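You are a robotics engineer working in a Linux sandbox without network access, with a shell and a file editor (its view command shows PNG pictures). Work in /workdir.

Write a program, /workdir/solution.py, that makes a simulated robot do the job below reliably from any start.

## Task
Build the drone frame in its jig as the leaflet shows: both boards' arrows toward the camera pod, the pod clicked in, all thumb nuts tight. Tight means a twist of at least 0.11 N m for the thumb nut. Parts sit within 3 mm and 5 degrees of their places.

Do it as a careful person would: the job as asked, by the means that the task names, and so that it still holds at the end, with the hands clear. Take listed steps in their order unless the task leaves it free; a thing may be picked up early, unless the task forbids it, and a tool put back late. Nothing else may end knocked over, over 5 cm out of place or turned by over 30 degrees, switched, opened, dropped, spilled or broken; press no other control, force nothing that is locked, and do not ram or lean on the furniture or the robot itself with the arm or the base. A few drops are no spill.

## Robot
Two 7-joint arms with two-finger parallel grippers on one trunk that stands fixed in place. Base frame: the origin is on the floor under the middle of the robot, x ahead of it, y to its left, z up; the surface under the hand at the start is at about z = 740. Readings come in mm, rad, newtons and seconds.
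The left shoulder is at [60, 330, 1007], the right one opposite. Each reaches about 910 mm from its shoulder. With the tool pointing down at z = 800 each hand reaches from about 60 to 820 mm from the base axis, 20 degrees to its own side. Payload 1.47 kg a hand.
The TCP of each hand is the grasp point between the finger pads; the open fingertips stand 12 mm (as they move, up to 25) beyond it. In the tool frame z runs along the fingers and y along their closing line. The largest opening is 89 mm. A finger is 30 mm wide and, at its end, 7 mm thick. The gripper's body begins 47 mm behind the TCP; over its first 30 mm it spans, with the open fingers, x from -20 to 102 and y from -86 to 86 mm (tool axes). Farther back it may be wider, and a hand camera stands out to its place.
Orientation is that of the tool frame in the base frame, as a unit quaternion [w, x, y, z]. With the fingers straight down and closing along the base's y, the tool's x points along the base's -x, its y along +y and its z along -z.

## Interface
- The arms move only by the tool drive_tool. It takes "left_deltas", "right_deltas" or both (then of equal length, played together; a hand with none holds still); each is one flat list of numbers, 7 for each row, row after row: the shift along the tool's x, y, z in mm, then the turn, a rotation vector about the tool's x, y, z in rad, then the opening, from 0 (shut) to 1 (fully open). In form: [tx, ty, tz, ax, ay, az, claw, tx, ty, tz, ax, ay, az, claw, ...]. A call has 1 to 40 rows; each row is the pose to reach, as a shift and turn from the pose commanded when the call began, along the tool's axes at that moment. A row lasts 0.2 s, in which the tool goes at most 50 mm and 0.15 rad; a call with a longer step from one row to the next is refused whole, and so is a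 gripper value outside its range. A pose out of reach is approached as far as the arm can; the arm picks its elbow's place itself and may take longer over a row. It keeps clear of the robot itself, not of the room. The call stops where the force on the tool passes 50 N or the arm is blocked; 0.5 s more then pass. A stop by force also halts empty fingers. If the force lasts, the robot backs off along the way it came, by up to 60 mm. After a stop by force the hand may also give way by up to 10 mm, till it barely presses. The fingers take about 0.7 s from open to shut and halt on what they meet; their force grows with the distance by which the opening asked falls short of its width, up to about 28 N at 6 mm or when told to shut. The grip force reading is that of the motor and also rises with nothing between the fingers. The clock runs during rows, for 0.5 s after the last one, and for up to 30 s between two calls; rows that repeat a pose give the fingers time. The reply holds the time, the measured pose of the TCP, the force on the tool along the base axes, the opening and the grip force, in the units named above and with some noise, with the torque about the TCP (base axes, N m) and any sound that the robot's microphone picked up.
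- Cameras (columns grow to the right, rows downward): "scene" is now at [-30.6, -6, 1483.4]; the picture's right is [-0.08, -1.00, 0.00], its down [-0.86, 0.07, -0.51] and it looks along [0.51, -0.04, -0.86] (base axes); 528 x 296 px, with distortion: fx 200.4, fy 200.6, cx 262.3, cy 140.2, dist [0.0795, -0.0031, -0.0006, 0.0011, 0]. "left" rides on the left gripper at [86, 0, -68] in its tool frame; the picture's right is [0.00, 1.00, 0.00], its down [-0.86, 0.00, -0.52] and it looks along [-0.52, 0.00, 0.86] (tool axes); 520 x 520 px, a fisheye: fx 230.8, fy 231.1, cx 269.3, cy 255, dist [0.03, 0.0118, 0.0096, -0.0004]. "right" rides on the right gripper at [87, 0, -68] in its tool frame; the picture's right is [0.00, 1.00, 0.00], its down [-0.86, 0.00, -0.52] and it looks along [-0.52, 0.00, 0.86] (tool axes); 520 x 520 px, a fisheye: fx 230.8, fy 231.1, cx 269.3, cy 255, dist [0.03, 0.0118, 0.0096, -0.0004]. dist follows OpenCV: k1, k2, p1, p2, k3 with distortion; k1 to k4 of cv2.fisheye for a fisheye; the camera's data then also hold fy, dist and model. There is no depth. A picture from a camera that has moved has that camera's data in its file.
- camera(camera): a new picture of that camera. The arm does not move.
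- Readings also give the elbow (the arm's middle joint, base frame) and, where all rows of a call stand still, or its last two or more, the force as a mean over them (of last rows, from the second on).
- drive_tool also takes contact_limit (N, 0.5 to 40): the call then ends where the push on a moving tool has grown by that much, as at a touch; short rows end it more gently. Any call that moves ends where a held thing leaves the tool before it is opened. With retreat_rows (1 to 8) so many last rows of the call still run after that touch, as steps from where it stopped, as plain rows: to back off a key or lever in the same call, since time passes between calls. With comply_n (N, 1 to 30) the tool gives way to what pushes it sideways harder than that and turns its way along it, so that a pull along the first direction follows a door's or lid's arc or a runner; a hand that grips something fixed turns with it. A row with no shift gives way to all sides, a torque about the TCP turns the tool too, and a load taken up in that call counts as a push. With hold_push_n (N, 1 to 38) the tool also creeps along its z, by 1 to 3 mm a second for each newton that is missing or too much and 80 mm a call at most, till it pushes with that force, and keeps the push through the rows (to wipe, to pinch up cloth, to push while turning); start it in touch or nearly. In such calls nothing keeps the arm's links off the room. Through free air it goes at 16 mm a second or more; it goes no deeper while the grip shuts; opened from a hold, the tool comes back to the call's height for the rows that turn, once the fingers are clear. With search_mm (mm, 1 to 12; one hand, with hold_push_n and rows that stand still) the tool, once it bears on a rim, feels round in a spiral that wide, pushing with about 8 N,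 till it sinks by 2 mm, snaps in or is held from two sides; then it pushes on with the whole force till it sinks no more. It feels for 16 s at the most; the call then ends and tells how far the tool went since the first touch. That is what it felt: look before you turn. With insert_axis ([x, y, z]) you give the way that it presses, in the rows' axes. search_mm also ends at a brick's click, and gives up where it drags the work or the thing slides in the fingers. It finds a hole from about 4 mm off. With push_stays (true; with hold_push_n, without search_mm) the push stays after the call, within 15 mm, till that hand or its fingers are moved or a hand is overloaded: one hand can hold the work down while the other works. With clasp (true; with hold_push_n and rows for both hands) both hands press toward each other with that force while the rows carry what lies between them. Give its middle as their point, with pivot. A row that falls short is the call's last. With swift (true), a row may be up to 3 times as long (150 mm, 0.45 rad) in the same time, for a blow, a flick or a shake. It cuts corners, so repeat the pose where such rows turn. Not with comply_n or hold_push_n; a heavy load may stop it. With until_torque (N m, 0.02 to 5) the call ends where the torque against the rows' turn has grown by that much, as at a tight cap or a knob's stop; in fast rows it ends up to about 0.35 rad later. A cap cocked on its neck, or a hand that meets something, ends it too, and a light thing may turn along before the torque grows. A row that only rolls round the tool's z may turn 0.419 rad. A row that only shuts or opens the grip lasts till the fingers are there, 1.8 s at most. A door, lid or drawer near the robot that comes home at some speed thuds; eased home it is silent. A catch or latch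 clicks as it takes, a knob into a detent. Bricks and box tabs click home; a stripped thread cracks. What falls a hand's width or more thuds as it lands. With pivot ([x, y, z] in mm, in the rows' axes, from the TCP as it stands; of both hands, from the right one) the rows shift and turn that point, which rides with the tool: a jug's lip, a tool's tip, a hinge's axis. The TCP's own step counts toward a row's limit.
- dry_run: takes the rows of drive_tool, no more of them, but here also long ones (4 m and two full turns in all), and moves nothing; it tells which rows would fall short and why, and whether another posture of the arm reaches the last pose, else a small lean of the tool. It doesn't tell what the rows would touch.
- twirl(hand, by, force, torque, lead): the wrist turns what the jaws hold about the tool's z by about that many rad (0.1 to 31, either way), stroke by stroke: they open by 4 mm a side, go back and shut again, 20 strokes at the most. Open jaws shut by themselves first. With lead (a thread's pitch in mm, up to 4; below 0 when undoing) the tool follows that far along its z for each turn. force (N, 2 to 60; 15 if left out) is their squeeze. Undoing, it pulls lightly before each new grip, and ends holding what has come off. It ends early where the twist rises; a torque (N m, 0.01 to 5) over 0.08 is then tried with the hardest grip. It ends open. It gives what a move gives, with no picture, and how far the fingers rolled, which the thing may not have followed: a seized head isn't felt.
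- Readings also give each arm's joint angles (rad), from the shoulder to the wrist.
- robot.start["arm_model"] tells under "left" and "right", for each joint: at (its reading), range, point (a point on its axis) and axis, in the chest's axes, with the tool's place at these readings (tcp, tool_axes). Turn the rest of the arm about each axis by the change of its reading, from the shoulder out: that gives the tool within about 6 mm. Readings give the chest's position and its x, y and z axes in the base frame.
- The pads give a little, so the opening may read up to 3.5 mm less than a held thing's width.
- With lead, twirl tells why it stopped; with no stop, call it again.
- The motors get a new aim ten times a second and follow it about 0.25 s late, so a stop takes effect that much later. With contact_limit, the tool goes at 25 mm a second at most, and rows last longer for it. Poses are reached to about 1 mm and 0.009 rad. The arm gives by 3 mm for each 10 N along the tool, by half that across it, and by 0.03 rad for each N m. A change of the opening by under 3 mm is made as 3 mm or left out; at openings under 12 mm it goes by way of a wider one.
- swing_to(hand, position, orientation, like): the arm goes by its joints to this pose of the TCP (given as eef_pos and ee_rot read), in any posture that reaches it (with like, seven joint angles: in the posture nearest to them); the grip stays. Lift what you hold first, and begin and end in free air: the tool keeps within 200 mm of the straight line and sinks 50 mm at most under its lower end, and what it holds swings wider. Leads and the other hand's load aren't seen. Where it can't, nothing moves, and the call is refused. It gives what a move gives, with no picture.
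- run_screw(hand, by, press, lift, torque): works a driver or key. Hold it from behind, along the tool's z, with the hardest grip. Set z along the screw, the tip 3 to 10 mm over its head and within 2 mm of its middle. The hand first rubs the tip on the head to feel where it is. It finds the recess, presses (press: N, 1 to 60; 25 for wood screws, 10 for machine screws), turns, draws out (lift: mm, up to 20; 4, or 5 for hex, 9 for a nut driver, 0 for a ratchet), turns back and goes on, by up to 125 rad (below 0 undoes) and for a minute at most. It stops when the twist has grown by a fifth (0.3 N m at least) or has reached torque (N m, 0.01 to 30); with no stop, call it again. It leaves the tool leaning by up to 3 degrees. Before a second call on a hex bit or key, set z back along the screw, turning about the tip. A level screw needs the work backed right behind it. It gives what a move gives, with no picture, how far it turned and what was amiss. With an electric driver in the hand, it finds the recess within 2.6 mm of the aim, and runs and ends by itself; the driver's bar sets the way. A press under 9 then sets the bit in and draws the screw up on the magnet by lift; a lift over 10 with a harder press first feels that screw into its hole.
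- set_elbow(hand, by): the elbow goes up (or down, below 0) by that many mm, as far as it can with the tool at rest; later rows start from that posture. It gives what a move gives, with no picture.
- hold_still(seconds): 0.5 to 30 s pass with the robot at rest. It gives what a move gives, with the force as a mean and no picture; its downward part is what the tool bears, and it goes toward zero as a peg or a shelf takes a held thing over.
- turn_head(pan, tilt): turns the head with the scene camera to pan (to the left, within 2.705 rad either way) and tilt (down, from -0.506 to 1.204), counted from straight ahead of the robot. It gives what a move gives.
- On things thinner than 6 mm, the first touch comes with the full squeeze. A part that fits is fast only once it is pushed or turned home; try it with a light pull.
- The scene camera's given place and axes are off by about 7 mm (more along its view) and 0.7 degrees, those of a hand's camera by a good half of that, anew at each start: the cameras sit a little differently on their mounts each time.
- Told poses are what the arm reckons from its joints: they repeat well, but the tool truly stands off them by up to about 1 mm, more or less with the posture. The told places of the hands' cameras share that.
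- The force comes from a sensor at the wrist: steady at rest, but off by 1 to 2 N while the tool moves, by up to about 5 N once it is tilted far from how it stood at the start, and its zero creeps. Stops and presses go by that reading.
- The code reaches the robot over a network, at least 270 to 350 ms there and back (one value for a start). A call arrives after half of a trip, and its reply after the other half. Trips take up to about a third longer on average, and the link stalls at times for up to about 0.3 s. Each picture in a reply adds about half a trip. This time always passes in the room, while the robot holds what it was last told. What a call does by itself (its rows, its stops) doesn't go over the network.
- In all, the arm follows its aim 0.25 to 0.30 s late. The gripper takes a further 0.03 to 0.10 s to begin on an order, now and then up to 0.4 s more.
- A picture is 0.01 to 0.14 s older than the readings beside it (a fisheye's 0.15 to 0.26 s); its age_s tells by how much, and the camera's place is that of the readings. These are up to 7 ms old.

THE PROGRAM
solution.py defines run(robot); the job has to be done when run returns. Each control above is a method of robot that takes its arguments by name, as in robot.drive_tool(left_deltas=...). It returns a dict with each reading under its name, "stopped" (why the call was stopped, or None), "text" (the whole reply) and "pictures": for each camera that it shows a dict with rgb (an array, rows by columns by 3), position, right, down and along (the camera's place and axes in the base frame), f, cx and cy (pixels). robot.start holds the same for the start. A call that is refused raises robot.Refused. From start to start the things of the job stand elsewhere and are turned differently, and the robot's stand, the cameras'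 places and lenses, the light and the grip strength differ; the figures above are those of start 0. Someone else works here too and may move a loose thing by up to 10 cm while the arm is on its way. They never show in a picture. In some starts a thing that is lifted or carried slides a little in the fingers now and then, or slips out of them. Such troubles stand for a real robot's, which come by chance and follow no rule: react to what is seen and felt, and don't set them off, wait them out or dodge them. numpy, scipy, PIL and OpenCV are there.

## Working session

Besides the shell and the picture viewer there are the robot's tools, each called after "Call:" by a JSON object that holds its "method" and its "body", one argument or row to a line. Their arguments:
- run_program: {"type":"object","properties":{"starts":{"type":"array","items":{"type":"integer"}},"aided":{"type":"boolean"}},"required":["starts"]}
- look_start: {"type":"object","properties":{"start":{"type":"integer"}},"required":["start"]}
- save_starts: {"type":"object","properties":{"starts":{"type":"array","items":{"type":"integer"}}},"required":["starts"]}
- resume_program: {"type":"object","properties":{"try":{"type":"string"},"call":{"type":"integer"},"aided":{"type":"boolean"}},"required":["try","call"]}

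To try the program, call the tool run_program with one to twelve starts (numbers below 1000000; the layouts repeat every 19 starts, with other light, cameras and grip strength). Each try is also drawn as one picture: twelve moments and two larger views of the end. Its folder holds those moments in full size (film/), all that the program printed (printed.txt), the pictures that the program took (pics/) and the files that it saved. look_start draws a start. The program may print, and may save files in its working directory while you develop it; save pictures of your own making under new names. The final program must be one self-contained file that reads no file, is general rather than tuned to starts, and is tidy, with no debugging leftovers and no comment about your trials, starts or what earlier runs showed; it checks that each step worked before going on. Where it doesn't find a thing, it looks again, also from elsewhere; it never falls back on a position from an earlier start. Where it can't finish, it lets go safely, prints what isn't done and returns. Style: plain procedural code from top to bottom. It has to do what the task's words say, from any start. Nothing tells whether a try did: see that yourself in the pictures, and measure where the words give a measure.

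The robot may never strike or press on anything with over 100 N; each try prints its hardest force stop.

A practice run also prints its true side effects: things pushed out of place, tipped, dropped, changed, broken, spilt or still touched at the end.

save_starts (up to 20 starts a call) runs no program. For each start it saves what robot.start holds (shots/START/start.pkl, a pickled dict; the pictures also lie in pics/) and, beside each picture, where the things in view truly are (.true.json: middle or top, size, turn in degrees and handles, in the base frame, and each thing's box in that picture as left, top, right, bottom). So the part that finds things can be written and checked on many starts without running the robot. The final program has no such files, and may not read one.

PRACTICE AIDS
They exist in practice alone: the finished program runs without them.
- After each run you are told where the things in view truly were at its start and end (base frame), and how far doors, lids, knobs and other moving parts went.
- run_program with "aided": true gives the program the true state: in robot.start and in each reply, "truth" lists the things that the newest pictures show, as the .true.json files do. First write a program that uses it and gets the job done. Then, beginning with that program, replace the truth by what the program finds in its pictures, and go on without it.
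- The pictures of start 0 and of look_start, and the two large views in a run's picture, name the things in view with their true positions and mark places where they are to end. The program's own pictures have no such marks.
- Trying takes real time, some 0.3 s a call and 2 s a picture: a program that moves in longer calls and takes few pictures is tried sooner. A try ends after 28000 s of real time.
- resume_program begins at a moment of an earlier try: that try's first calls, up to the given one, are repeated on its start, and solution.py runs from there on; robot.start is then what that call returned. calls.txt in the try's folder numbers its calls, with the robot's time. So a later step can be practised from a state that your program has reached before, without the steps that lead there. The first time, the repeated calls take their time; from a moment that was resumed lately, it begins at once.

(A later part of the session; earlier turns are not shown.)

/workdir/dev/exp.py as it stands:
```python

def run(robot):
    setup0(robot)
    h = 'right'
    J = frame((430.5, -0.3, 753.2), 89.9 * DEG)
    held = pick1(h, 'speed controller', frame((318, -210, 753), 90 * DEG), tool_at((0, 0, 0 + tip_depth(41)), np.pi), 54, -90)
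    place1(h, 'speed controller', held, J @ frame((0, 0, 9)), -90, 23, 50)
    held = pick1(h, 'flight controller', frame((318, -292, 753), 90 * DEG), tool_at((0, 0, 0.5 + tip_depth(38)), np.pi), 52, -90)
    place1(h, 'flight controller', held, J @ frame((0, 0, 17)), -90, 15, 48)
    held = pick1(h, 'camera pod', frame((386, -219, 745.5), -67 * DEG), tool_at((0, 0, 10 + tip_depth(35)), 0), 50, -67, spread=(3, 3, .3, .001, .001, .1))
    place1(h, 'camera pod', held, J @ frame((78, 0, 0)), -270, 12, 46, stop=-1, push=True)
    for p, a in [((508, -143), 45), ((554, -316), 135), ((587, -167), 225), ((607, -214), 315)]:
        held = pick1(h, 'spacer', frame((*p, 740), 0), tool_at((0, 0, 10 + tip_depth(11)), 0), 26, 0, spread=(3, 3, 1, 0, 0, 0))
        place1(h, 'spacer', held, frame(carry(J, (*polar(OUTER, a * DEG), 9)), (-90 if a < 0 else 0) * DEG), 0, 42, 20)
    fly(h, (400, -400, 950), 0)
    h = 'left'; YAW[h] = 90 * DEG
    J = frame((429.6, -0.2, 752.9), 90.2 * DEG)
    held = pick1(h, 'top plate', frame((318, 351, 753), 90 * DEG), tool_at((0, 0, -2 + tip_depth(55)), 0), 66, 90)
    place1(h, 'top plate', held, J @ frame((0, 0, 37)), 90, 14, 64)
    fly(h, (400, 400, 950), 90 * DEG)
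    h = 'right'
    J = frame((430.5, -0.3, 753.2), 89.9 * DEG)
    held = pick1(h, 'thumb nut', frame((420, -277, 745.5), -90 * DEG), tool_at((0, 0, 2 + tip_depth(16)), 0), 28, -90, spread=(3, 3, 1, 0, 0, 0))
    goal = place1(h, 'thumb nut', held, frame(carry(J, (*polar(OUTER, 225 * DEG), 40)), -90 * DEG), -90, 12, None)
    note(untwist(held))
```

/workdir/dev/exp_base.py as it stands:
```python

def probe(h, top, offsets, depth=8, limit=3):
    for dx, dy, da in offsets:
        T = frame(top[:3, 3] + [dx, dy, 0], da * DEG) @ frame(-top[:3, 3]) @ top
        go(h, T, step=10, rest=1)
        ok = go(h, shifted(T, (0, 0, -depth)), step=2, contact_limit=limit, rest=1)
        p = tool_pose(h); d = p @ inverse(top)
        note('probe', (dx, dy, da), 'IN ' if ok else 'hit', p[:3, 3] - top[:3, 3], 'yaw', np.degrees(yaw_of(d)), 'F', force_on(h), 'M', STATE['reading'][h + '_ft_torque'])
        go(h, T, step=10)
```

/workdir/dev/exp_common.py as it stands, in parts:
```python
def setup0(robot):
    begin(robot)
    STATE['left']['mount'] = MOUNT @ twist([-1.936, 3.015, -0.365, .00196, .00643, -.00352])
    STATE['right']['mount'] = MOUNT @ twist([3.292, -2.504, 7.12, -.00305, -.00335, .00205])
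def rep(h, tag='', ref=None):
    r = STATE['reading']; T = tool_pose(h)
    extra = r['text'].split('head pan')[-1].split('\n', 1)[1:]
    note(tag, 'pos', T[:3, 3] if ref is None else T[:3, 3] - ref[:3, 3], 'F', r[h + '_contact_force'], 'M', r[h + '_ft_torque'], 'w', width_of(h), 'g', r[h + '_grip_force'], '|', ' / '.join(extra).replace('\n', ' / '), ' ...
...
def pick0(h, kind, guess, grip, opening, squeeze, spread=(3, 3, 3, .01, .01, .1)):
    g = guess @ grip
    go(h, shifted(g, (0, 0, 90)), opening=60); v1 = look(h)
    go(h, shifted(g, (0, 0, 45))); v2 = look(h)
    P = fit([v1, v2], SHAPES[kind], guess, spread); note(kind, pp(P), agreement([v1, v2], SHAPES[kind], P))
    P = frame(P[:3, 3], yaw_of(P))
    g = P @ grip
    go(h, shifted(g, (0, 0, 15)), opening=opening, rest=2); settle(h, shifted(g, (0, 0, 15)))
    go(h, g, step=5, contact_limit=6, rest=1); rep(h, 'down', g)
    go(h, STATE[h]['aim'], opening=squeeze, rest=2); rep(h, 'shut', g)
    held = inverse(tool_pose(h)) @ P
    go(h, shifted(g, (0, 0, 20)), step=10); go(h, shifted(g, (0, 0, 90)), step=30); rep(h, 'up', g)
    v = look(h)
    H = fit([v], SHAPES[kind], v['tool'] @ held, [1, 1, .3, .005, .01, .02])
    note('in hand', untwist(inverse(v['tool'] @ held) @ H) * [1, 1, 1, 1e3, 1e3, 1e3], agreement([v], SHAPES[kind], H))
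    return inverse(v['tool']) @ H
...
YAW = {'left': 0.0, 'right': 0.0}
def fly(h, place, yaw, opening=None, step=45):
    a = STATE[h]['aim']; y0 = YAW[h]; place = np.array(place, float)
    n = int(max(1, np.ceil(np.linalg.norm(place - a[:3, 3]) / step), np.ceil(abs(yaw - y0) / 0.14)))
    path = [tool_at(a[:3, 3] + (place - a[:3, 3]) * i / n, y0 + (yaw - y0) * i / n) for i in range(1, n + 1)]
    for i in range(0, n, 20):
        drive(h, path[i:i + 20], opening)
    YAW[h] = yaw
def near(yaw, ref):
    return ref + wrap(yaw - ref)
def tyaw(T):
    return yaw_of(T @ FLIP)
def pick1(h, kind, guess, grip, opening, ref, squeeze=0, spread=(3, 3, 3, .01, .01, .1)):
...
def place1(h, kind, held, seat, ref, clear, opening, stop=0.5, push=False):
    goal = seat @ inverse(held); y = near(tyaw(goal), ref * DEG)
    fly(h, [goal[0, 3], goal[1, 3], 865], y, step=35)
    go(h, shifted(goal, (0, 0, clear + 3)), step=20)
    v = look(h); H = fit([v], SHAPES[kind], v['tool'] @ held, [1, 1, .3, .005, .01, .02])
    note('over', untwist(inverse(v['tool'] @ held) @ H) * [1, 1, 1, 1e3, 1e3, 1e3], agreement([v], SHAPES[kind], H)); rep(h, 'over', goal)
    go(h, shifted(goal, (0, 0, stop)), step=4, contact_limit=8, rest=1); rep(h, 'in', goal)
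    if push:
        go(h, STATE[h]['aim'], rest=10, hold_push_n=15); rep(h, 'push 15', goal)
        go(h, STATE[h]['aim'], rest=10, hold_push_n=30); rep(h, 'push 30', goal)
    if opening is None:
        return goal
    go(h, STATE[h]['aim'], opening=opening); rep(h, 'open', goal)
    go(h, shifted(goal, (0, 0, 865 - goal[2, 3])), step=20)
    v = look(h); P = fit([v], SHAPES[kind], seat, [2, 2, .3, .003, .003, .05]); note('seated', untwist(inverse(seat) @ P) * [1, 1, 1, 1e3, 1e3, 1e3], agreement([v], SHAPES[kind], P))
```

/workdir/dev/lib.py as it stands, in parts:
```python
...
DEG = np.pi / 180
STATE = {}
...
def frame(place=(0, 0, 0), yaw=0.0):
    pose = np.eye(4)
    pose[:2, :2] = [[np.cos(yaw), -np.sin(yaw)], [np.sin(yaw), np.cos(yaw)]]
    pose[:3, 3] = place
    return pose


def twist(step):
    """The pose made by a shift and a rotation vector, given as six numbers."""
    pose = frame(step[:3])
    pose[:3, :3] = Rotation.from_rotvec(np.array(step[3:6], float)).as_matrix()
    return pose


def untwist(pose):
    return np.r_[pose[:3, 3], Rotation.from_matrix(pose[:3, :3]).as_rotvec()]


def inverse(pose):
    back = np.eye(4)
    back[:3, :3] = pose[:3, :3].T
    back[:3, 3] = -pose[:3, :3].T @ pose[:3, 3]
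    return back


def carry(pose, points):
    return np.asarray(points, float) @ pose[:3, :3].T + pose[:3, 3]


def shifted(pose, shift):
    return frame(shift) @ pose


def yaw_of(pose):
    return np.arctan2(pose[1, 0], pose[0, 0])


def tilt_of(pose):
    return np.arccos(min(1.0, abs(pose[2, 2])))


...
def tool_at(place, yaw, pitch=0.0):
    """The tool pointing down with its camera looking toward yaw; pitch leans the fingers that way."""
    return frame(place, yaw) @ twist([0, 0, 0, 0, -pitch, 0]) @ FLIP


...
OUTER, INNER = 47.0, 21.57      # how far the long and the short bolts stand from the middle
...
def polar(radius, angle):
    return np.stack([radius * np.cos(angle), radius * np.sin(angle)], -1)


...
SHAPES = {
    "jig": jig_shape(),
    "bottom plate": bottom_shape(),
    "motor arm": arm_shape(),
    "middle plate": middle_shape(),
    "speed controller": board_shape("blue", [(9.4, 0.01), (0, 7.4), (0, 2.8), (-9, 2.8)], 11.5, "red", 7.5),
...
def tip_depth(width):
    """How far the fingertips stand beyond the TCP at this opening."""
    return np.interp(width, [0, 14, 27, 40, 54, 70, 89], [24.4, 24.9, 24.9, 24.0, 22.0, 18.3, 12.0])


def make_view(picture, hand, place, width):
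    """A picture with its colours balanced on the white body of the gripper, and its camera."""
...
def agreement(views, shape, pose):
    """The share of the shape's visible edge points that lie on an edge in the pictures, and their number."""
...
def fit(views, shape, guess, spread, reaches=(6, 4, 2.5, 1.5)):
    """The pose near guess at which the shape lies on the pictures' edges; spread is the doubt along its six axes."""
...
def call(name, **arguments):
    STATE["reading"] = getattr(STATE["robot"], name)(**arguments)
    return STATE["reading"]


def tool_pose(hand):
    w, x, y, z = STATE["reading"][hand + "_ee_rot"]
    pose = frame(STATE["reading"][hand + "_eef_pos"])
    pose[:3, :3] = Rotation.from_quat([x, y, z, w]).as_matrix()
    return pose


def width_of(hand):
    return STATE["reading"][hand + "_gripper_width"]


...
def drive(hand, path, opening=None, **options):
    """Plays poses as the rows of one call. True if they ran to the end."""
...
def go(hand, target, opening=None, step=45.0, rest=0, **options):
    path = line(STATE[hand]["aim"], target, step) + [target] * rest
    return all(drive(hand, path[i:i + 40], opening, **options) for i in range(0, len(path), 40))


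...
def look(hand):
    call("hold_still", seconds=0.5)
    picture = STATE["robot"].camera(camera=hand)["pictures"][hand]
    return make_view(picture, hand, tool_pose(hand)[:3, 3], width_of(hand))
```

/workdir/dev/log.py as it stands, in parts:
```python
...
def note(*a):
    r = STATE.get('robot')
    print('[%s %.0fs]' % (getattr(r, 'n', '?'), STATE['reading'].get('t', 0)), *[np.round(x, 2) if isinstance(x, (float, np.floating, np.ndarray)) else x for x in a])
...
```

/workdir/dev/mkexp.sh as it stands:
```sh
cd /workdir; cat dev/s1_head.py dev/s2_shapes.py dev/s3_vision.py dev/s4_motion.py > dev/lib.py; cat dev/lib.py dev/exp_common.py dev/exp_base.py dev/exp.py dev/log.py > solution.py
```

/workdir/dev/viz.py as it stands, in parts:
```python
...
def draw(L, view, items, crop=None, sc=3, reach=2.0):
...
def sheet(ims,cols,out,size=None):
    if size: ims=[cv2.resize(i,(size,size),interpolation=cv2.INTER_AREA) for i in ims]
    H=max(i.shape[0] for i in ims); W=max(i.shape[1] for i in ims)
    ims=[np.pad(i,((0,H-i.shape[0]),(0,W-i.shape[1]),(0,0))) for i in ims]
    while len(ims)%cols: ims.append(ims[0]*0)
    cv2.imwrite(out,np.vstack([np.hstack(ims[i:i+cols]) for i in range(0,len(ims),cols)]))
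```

View /workdir/tmp/a.png

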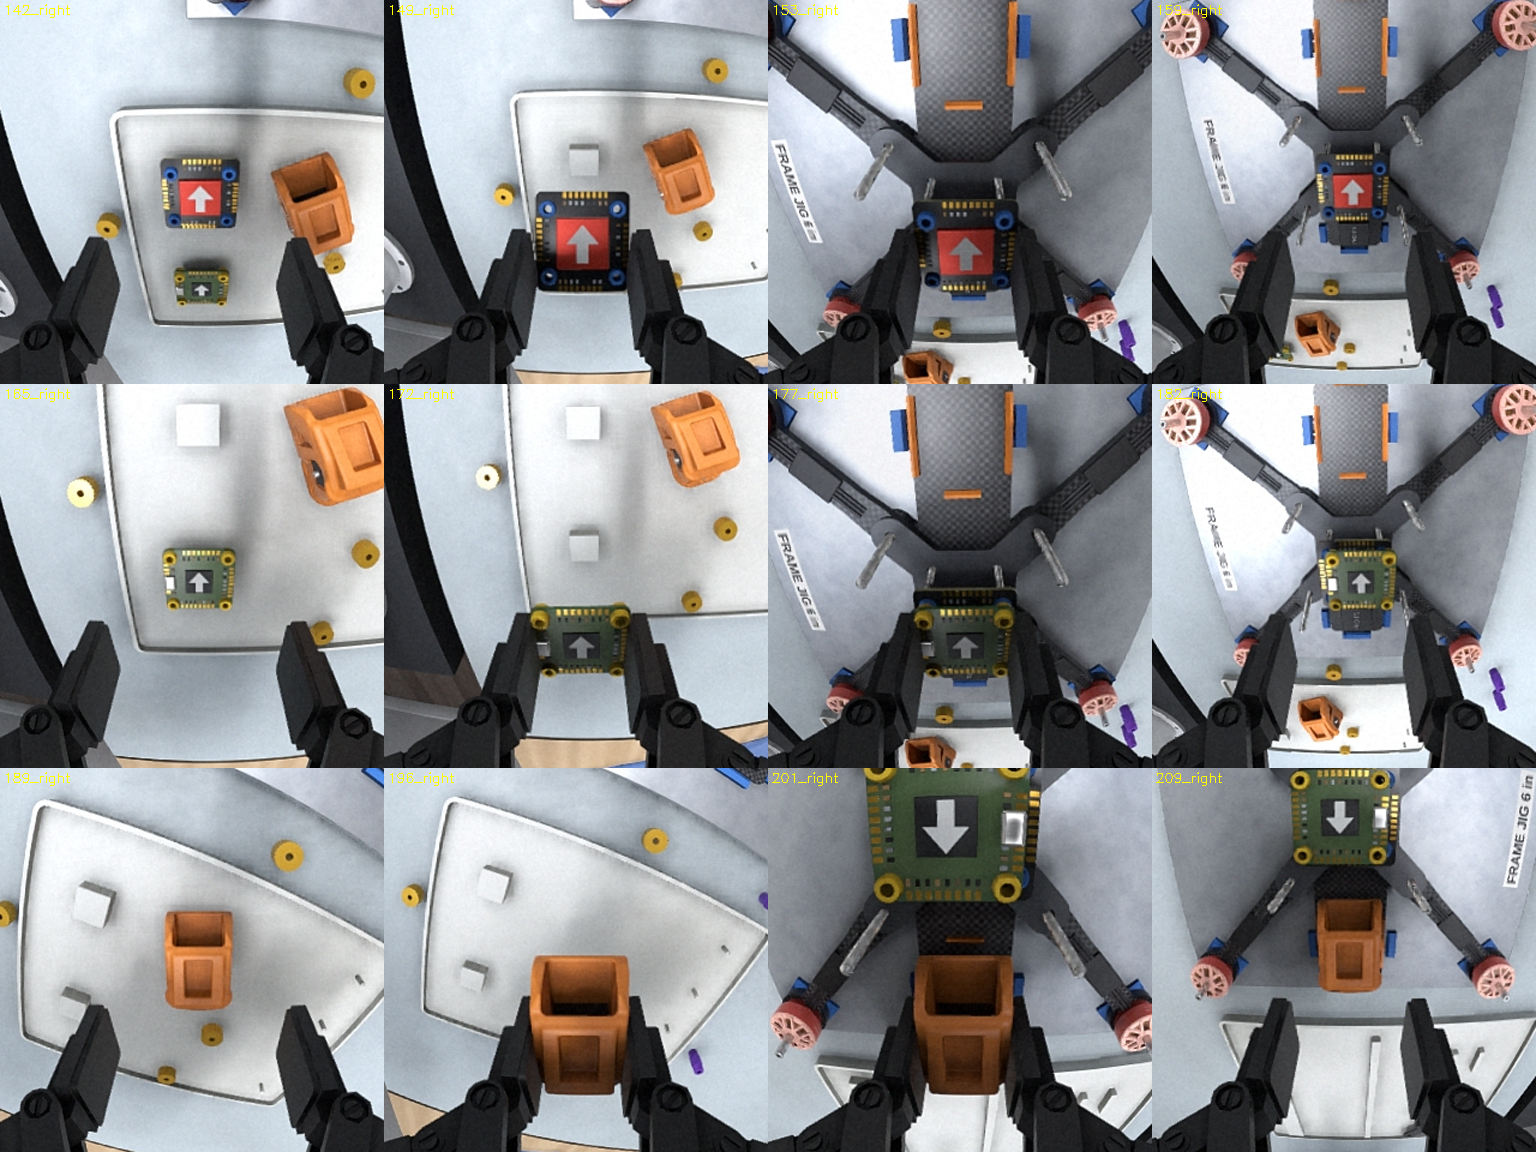

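```bash
cd /workdir; cat > dev/lg.py <<'E'
import pickle, cv2, numpy as np
np.set_printoptions(precision=2, suppress=True, linewidth=200)
def load(L, run):
    log = pickle.load(open(run + '/log.pkl', 'rb')); views = {}
    for e in log:
        if e['name'] == 'camera' and 'place' in e:
            h = e['kw']['camera']; p = dict(e['picture']); p['rgb'] = cv2.imdecode(p['png'], 1)
            L.STATE.setdefault(h, {})['mount'] = e['mount']
            views[e['n']] = L.make_view(p, h, e['place'], e['width'])
    return log, views
def pp(T):
    import lib as L
    return '(%.1f %.1f %.1f | %.1f t%.1f)' % (*T[:3, 3], np.degrees(L.yaw_of(T)), np.degrees(L.tilt_of(T)))
E
cd dev; python3 - <<'E'
import lib as L, lg, viz, numpy as np
from lib import *
log,V=lg.load(L,'../runs/011_start0')
print(list(V))
v=V[12]
held=inverse(tool_at((0,0,tip_depth(41)),np.pi))
res=[]
for pitch in np.arange(-50,51,8):
  for dz in (-6,-3,0,3):
    for dx in (-6,-3,0,3,6):
        G=v['tool']@held@twist([dx,0,dz+4,0,pitch*DEG,0])@frame((0,0,-4))
        H=fit([v],SHAPES['speed controller'],G,[3,1,3,.01,.1,.02],(4,2))
        a=agreement([v],SHAPES['speed controller'],H)
        res.append((a[0],a[1],untwist(inverse(v['tool']@held@frame((0,0,4)))@H@frame((0,0,4))),H))
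res.sort(key=lambda r:-r[0])
for r in res[:4]: print(r[:3])
viz.sheet([viz.draw(L,v,[('speed controller',res[0][3])],crop=160,sc=5)],1,'../tmp/a.png')
for e in log:
    if e.get('n') in (9,10,11): print(e['n'],e['reply']['right_eef_pos'],e['reply']['right_gripper_width'],e['reply']['right_grip_force'],e['reply']['text'][-200:])
E
```

```text
[3, 6, 12, 16, 21, 24, 27, 33, 37, 42, 45, 48, 54, 59, 66, 70, 73, 79, 83, 88, 91, 94, 100, 104, 109, 112, 115, 121, 125, 130, 133, 136, 142, 146, 151, 155, 158, 164, 168, 173, 177, 180, 186, 190]
(np.float64(0.8894472361809045), 199, array([  0.34,  -0.61, -10.6 ,  -0.  ,   0.55,   0.  ]))
(np.float64(0.8838383838383839), 198, array([ -0.13,  -0.59, -11.06,   0.  ,   0.58,   0.  ]))
(np.float64(0.8793969849246231), 199, array([  0.05,  -0.6 , -10.94,   0.  ,   0.56,   0.  ]))
(np.float64(0.8793969849246231), 199, array([  0.09,  -0.6 , -10.92,  -0.  ,   0.56,   0.  ]))
9 [318.0, -210.6, 777.5] 41.2 27.2 .1]
right joints allow a turn about the tool's z of: [4.189, -2.793]
chest position: [0.1, -0.0, 1006.9]
chest axes: [[1.0, 0.0, 0.0], [0.0, 1.0, 0.0], [0.0, 0.0, 1.0]]
head pan, tilt: [-0.084, 1.033]
10 [318.4, -210.9, 865.2] 41.2 27.9 .9]
right joints allow a turn about the tool's z of: [5.061, -2.793]
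chest position: [0.1, -0.0, 1006.9]
chest axes: [[1.0, 0.0, 0.0], [0.0, 1.0, 0.0], [0.0, 0.0, 1.0]]
head pan, tilt: [-0.084, 1.033]
11 [318.3, -211.0, 864.8] 41.2 27.8 9, 2.808, -0.394, 0.874, -0.831]
right_elbow: [14.0, -447.1, 1277.1]
chest position: [0.1, -0.0, 1006.9]
chest axes: [[1.0, 0.0, 0.0], [0.0, 1.0, 0.0], [0.0, 0.0, 1.0]]
head pan, tilt: [-0.084, 1.033]
```

View /workdir/tmp/a.png

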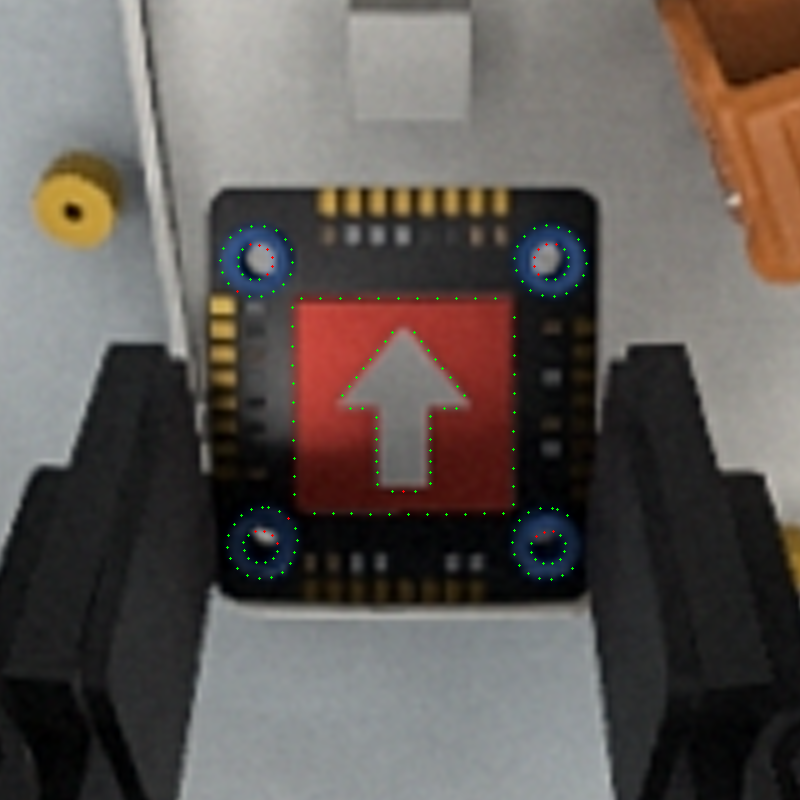

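```bash
cd /workdir; tail -5 runs/011_start0/calls.txt; python3 - <<'E'
s=open('dev/exp_common.py').read()
s=s.replace('''    v = look(h)
    sp = np.array''','''    rep(h, 'up', g)
    if width_of(h) < 3: raise SystemError('lost')
    v = look(h)
    sp = np.array''')
s=s.replace('''    go(h, shifted(goal, (0, 0, stop)), step=4, contact_limit=8, rest=1); rep(h, 'in', goal)
''','''    if width_of(h) < 3: raise SystemError('lost')
    go(h, shifted(goal, (0, 0, stop)), step=4, contact_limit=12, rest=1); rep(h, 'in', goal)
    if tool_pose(h)[2, 3] - goal[2, 3] > stop + 2.5 and not push and opening is not None:
        drive(h, [STATE[h]['aim']] * 4, hold_push_n=8, search_mm=3); rep(h, 'search', goal)
''')
print(s.count('lost'))
open('dev/exp_common.py','w').write(s)
open('dev/exp.py','w').write('''
def run(robot):
    setup0(robot)
    h = 'right'; STATE[h]['opening'] = 0
    J = frame((430.5, -0.3, 753.2), 89.9 * DEG)
    seat = frame(carry(J, (*polar(OUTER, 225 * DEG), 40)), -90 * DEG)
    for i in range(4):
        r = call('twirl', hand=h, by=6.28, lead=0.7, torque=0.16, force=15)
        STATE[h]['aim'] = tool_pose(h); STATE[h]['opening'] = width_of(h)
        rep(h, 'twirl', seat); note('yaw', np.degrees(tyaw(tool_pose(h))))
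        if i == 0: print(r['text'])
        T = STATE[h]['aim']
        go(h, shifted(T, (0, 0, 20)), step=10)
        v = look(h); P = fit([v], SHAPES['thumb nut'], shifted(seat, (0, 0, 2)), [.01, .01, 3, 0, 0, 0]); note('nut', P[:3, 3] - seat[:3, 3], agreement([v], SHAPES['thumb nut'], P))
        go(h, T, step=10)
''')
E
sh dev/mkexp.sh
```

```text
295 446.9 s drive_tool
296 448.2 s drive_tool
297 449.6 s hold_still
298 450.0 s camera
299 452.0 s drive_tool
2
```

Call:
{"method": "resume_program", "body": {
  "try": "011_start0",
  "call": 299
}}

```text
start 0: the program ran to its end; ended at 482 s after 20 calls; force stops 2, the hardest at 50 N; side effects: none; picture: runs/012_start0/film.png
truly, at the start (base frame, mm): motor arm middle [459.0, 372.0, 772.0], turned 0.0 degrees; motor arm middle [459.0, 314.0, 772.0], turned 0.0 degrees; motor arm middle [586.0, 238.0, 759.0], turned -73.0 degrees; motor arm middle [459.0, 198.0, 772.0], turned 0.0 degrees; middle plate middle [318.0, 215.0, 755.0], turned -90.0 degrees; top plate middle [318.0, 332.0, 756.0], turned -90.0 degrees; speed controller middle [318.0, -210.0, 757.0], turned -90.0 degrees; flight controller middle [318.0, -292.0, 757.0], turned -90.0 degrees; spacer middle [554.0, -316.0, 754.0], turned -164.0 degrees; spacer middle [508.0, -143.0, 754.0], turned -92.0 degrees; spacer middle [587.0, -167.0, 754.0], turned -20.0 degrees; spacer middle [607.0, -214.0, 754.0], turned -113.0 degrees; thumb nut middle [255.0, -242.0, 745.0], turned -139.0 degrees; thumb nut middle [405.0, -145.0, 745.0], turned -20.0 degrees; thumb nut middle [420.0, -277.0, 751.0], turned 47.0 degrees; thumb nut middle [406.0, -342.0, 751.0], turned -34.0 degrees
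truly, at the end (base frame, mm): motor arm middle [372.0, -59.0, 772.0], turned -135.0 degrees; motor arm middle [488.0, 58.0, 772.0], turned 45.0 degrees; motor arm middle [372.0, 57.0, 772.0], turned 135.0 degrees; motor arm middle [491.0, -57.0, 772.0], turned -42.0 degrees; middle plate middle [431.0, -1.0, 760.0], turned -90.0 degrees; top plate middle [430.0, -19.0, 785.0], turned -90.0 degrees; speed controller middle [431.0, -1.0, 766.0], turned -90.0 degrees; spacer middle [492.0, -148.0, 745.0], turned -134.0 degrees; spacer middle [587.0, -167.0, 754.0], turned -20.0 degrees; spacer middle [607.0, -214.0, 754.0], turned -112.0 degrees; thumb nut middle [255.0, -242.0, 745.0], turned -139.0 degrees; thumb nut middle [405.0, -145.0, 745.0], turned -20.0 degrees; camera pod middle [430.0, 79.0, 776.0], turned -89.0 degrees; bottom plate middle [430.0, 13.0, 776.0], turned -90.0 degrees; frame jig middle [430.0, 0.0, 747.0], turned -90.0 degrees; large kit tray middle [400.0, 285.0, 747.0], turned -90.0 degrees
[1 457s] twirl pos [ 0.62 19.79 42.1 ] F [0.2, -0.1, 0.2] M [0.04, 0.03, 0.03] w 0.0 g 21.5 | stops so far: 2, the hardest at 50 N / fingers rolled: 0.0 / strokes: 0 / stopped: the jaws are shut, and hold nothing | []
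[1 457s] yaw -88.83
t: 456.6
left_eef_pos: [399.9, 400.2, 950.6]
left_ee_rot: [0.0, 0.708, -0.706, -0.004]
left_contact_force: [-0.1, 0.0, 0.0]
left_mean force: [-0.14, 0.06, -0.01]
left_ft_torque: [0.0, -0.03, -0.01]
left_gripper_width: 64.5
left_grip_force: 0.1
left_joint angles: [-2.15, 0.805, 2.152, 2.429, -0.679, 1.307, -1.178]
left_elbow: [-8.1, 514.0, 1230.8]
right_eef_pos: [464.3, -13.8, 835.3]
right_ee_rot: [0.003, 0.7, 0.714, 0.025]
right_contact_force: [0.2, -0.1, 0.2]
right_mean force: [0.05, -0.11, 0.2]
right_ft_torque: [0.04, 0.03, 0.03]
right_gripper_width: 0.0
right_grip_force: 21.5
right_joint angles: [0.66, 0.286, 0.005, 2.096, -0.003, 0.709, -0.923]
right_elbow: [164.9, -248.0, 1272.9]
chest position: [0.1, -0.0, 1006.9]
chest axes: [[1.0, 0.0, 0.0], [0.0, 1.0, 0.0], [0.0, 0.0, 1.0]]
head pan, tilt: [-0.084, 1.033]
stops so far: 2, the hardest at 50 N
fingers rolled: 0.0
strokes: 0
stopped: the jaws are shut, and hold nothing
[4 459s] nut [0. 0. 2.] (np.float64(0.0), 0)
[6 464s] twirl pos [ 0.12 20.09 41.8 ] F [0.1, -0.2, 0.2] M [0.05, 0.01, 0.03] w 0.0 g 22.1 | stops so far: 2, the hardest at 50 N / fingers rolled: 0.0 / strokes: 0 / stopped: the jaws are shut, and hold nothing | []
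[6 464s] yaw -88.83
[9 466s] nut [0. 0. 2.] (np.float64(0.0), 0)
[11 470s] twirl pos [ 0.52 19.89 41.7 ] F [0.2, -0.2, 0.3] M [0.06, 0.04, 0.02] w 0.0 g 21.5 | stops so far: 2, the hardest at 50 N / fingers rolled: 0.0 / strokes: 0 / stopped: the jaws are shut, and hold nothing | []
[11 470s] yaw -88.83
[14 473s] nut [0. 0. 2.] (np.float64(0.0), 0)
[16 477s] twirl pos [ 0.62 19.69 41.7 ] F [0.3, -0.1, 0.3] M [0.03, 0.05, 0.03] w 0.0 g 21.4 | stops so far: 2, the hardest at 50 N / fingers rolled: 0.0 / strokes: 0 / stopped: the jaws are shut, and hold nothing | []
[16 477s] yaw -88.83
[19 480s] nut [0. 0. 2.] (np.float64(0.0), 0)
real 34 s
```

```bash
cd /workdir; cat > dev/exp.py <<'E'

def run(robot):
    setup0(robot)
    h = 'right'
    J = frame((430.5, -0.3, 753.2), 89.9 * DEG)
    held = pick1(h, 'speed controller', frame((318, -210, 753), 90 * DEG), tool_at((0, 0, -5 + tip_depth(41)), np.pi), 54, -90)
    place1(h, 'speed controller', held, J @ frame((0, 0, 9)), -90, 23, 50, stop=6)
    held = pick1(h, 'flight controller', frame((318, -292, 753), 90 * DEG), tool_at((0, 0, -5 + tip_depth(38)), np.pi), 52, -90)
    place1(h, 'flight controller', held, J @ frame((0, 0, 17)), -90, 15, 48, stop=4)
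    held = pick1(h, 'camera pod', frame((386, -219, 745.5), -67 * DEG), tool_at((0, 0, 10 + tip_depth(35)), 0), 50, -67, spread=(3, 3, .3, .001, .001, .1))
    place1(h, 'camera pod', held, J @ frame((78, 0, 0)), -270, 12, 46, stop=-1, push=True)
    for p, a in [((508, -143), 45), ((554, -316), 135), ((587, -167), 225), ((607, -214), 315)]:
        held = pick1(h, 'spacer', frame((*p, 740), 0), tool_at((0, 0, 14 + tip_depth(11)), 0), 26, 0, spread=(3, 3, 1, 0, 0, 0))
        place1(h, 'spacer', held, frame(carry(J, (*polar(OUTER, a * DEG), 9)), (-90 if a < 0 else 0) * DEG), 0, 42, 20, stop=4)
    fly(h, (400, -400, 950), 0)
    h = 'left'; YAW[h] = 90 * DEG
    J = frame((429.6, -0.2, 752.9), 90.2 * DEG)
    held = pick1(h, 'top plate', frame((318, 351, 753), 90 * DEG), tool_at((0, 0, -5 + tip_depth(55)), 0), 66, 90)
    place1(h, 'top plate', held, J @ frame((0, 0, 37)), 90, 14, 64)
    fly(h, (400, 400, 950), 90 * DEG)
    h = 'right'
    J = frame((430.5, -0.3, 753.2), 89.9 * DEG)
    for (p, a, lead, kw) in [((420, -277, 745.5), 225, 0.7, dict(torque=0.16)), ((406, -342, 745.5), 135, 1.5, dict(torque=0.16, force=25)), ((405, -145, 740), 45, 0.7, dict(torque=0.3))]:
        held = pick1(h, 'thumb nut', frame(p, -90 * DEG), tool_at((0, 0, 2 + tip_depth(16)), 0), 28, -90, spread=(3, 3, 1, 0, 0, 0))
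        seat = frame(carry(J, (*polar(OUTER, a * DEG), 40)), -90 * DEG)
        goal = place1(h, 'thumb nut', held, seat, -90, 12, None)
        for i in range(8):
            r = call('twirl', hand=h, by=6.28 if a == 225 else 20, lead=lead, **kw)
            STATE[h]['aim'] = tool_pose(h); STATE[h]['opening'] = width_of(h)
            rep(h, 'twirl', goal); note('yaw', np.degrees(tyaw(tool_pose(h))))
            if i == 0: print(r['text'].split('head pan')[1])
            T = STATE[h]['aim']
            go(h, shifted(T, (0, 0, 20)), step=10)
            v = look(h); P = fit([v], SHAPES['thumb nut'], shifted(seat, (0, 0, 2)), [.3, .3, 3, 0, 0, 0]); note('nut', P[:3, 3] - seat[:3, 3], agreement([v], SHAPES['thumb nut'], P))
            if r['stopped']: break
            go(h, T, step=10)
        go(h, shifted(T, (0, 0, 50)), step=20); YAW[h] = near(tyaw(T), -90 * DEG)
        go(h, tool_at(STATE[h]['aim'][:3, 3], YAW[h]))
E
sh dev/mkexp.sh
```

```text
(no output)
```

Call:
{"method": "resume_program", "body": {
  "try": "007_start0",
  "call": 108
}}

```text
start 0: the program crashed; ended at 669 s after 237 calls; force stops 0; side effects: none; picture: runs/013_start0/film.png
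truly, at the start (base frame, mm): motor arm middle [459.0, 372.0, 772.0], turned 0.0 degrees; motor arm middle [459.0, 314.0, 772.0], turned 0.0 degrees; motor arm middle [586.0, 238.0, 759.0], turned -73.0 degrees; motor arm middle [459.0, 198.0, 772.0], turned 0.0 degrees; middle plate middle [318.0, 215.0, 755.0], turned -90.0 degrees; top plate middle [318.0, 332.0, 756.0], turned -90.0 degrees; speed controller middle [318.0, -210.0, 757.0], turned -90.0 degrees; flight controller middle [318.0, -292.0, 757.0], turned -90.0 degrees; spacer middle [554.0, -316.0, 754.0], turned -164.0 degrees; spacer middle [508.0, -143.0, 754.0], turned -92.0 degrees; spacer middle [587.0, -167.0, 754.0], turned -20.0 degrees; spacer middle [607.0, -214.0, 754.0], turned -113.0 degrees; thumb nut middle [255.0, -242.0, 745.0], turned -139.0 degrees; thumb nut middle [405.0, -145.0, 745.0], turned -20.0 degrees; thumb nut middle [420.0, -277.0, 751.0], turned 47.0 degrees; thumb nut middle [406.0, -342.0, 751.0], turned -34.0 degrees
truly, at the end (base frame, mm): motor arm middle [374.0, -60.0, 772.0], turned -133.0 degrees; motor arm middle [488.0, 59.0, 772.0], turned 46.0 degrees; motor arm middle [372.0, 57.0, 772.0], turned 136.0 degrees; motor arm middle [488.0, -59.0, 772.0], turned -46.0 degrees; middle plate middle [430.0, 0.0, 760.0], turned -90.0 degrees; top plate middle [431.0, -20.0, 793.0], turned -90.0 degrees; speed controller middle [431.0, -1.0, 766.0], turned -90.0 degrees; spacer middle [397.0, -34.0, 776.0], turned -154.0 degrees; spacer middle [397.0, 32.0, 776.0], turned -93.0 degrees; spacer middle [463.0, -33.0, 776.0], turned -26.0 degrees; spacer middle [463.0, 33.0, 776.0], turned -112.0 degrees; thumb nut middle [255.0, -242.0, 745.0], turned -139.0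 degrees; thumb nut middle [405.0, -145.0, 745.0], turned -20.0 degrees; thumb nut middle [463.0, -34.0, 798.0], turned 31.0 degrees; thumb nut middle [406.0, -342.0, 751.0], turned -34.0 degrees; camera pod middle [430.0, 73.0, 775.0], turned -91.0 degrees
  3.25] (np.float64(1.0), 54)
[197 502s] twirl pos [ 0.7  -0.17  1.38] F [0.2, -0.2, 0.1] M [0.05, 0.03, 0.02] w 22.9 g 0.2 | fingers rolled: 6.283 / strokes: 3 | []
[197 502s] yaw 90.32
[200 505s] nut [ 0.2  -0.08  3.  ] (np.float64(1.0), 54)
[202 545s] twirl pos [1.3  1.13 1.88] F [0.3, -0.1, 0.2] M [0.03, 0.05, 0.02] w 22.9 g 0.0 | fingers rolled: 6.283 / strokes: 5 | []
[202 545s] yaw -111.45
[205 548s] nut [-0.08  0.15  0.01] (np.float64(0.8888888888888888), 54)
[207 569s] twirl pos [0.7  0.93 1.38] F [0.1, -0.1, 0.1] M [0.03, 0.02, 0.02] w 22.9 g 0.2 | fingers rolled: 6.283 / strokes: 3 | []
[207 569s] yaw 68.97
[210 571s] nut [ 0.21 -0.    3.36] (np.float64(1.0), 54)
[212 600s] twirl pos [-0.1   0.53  1.28] F [0.3, -0.1, 0.1] M [0.03, 0.05, 0.02] w 22.9 g 0.0 | fingers rolled: 6.283 / strokes: 3 | []
[212 600s] yaw 68.49
[215 602s] nut [-0.53  0.25  1.87] (np.float64(0.9629629629629629), 54)
[217 632s] twirl pos [ 0.2  -0.37  1.08] F [0.4, -0.4, 0.2] M [0.07, 0.07, 0.02] w 22.9 g 0.1 | fingers rolled: 6.283 / strokes: 3 | []
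[217 632s] yaw 68.65
[220 634s] nut [-0.28  0.02 -0.03] (np.float64(0.9814814814814815), 54)
[222 648s] twirl pos [-0.1  -0.27  1.28] F [0.4, -0.2, 0.0] M [0.05, 0.06, 0.02] w 22.9 g 0.0 | fingers rolled: 0.017 / strokes: 2 / stopped: the twist at the wrist rose to the torque asked for | []
[222 648s] yaw 53.59
[225 650s] nut [-0.15  0.03  0.08] (np.float64(0.9629629629629629), 54)
[233 661s] thumb nut (406.2 -342.7 745.0 | -90.0 t0.0) (np.float64(1.0), 107)
[235 665s] down pos [ 18.23 104.82  65.77] F [0.3, 0.2, 0.1] M [-0.01, 0.05, 0.03] w 28.5 g 0.1 |  | []
[236 667s] shut pos [ 18.23 104.92  65.77] F [0.4, 0.1, 0.0] M [0.01, 0.06, 0.02] w 0.0 g 20.9 |  | []
[237 669s] up pos [ 19.53 105.72 158.77] F [0.2, -0.1, 0.2] M [0.02, 0.03, 0.01] w 0.0 g 21.0 |  | []
real 1577 s
Traceback (most recent call last):
  File "solution.py", line 685, in run
    _run(_Logged(robot))
    ~~~~^^^^^^^^^^^^^^^^
  File "solution.py", line 629, in run
    held = pick1(h, 'thumb nut', frame(p, -90 * DEG), tool_at((0, 0, 2 + tip_depth(16)), 0), 28, -90, spread=(3, 3, 1, 0, 0, 0))
  File "solution.py", line 573, in pick1
    if width_of(h) < 3: raise SystemError('lost')
                        ^^^^^^^^^^^^^^^^^^^^^^^^^
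SystemError: lost
```

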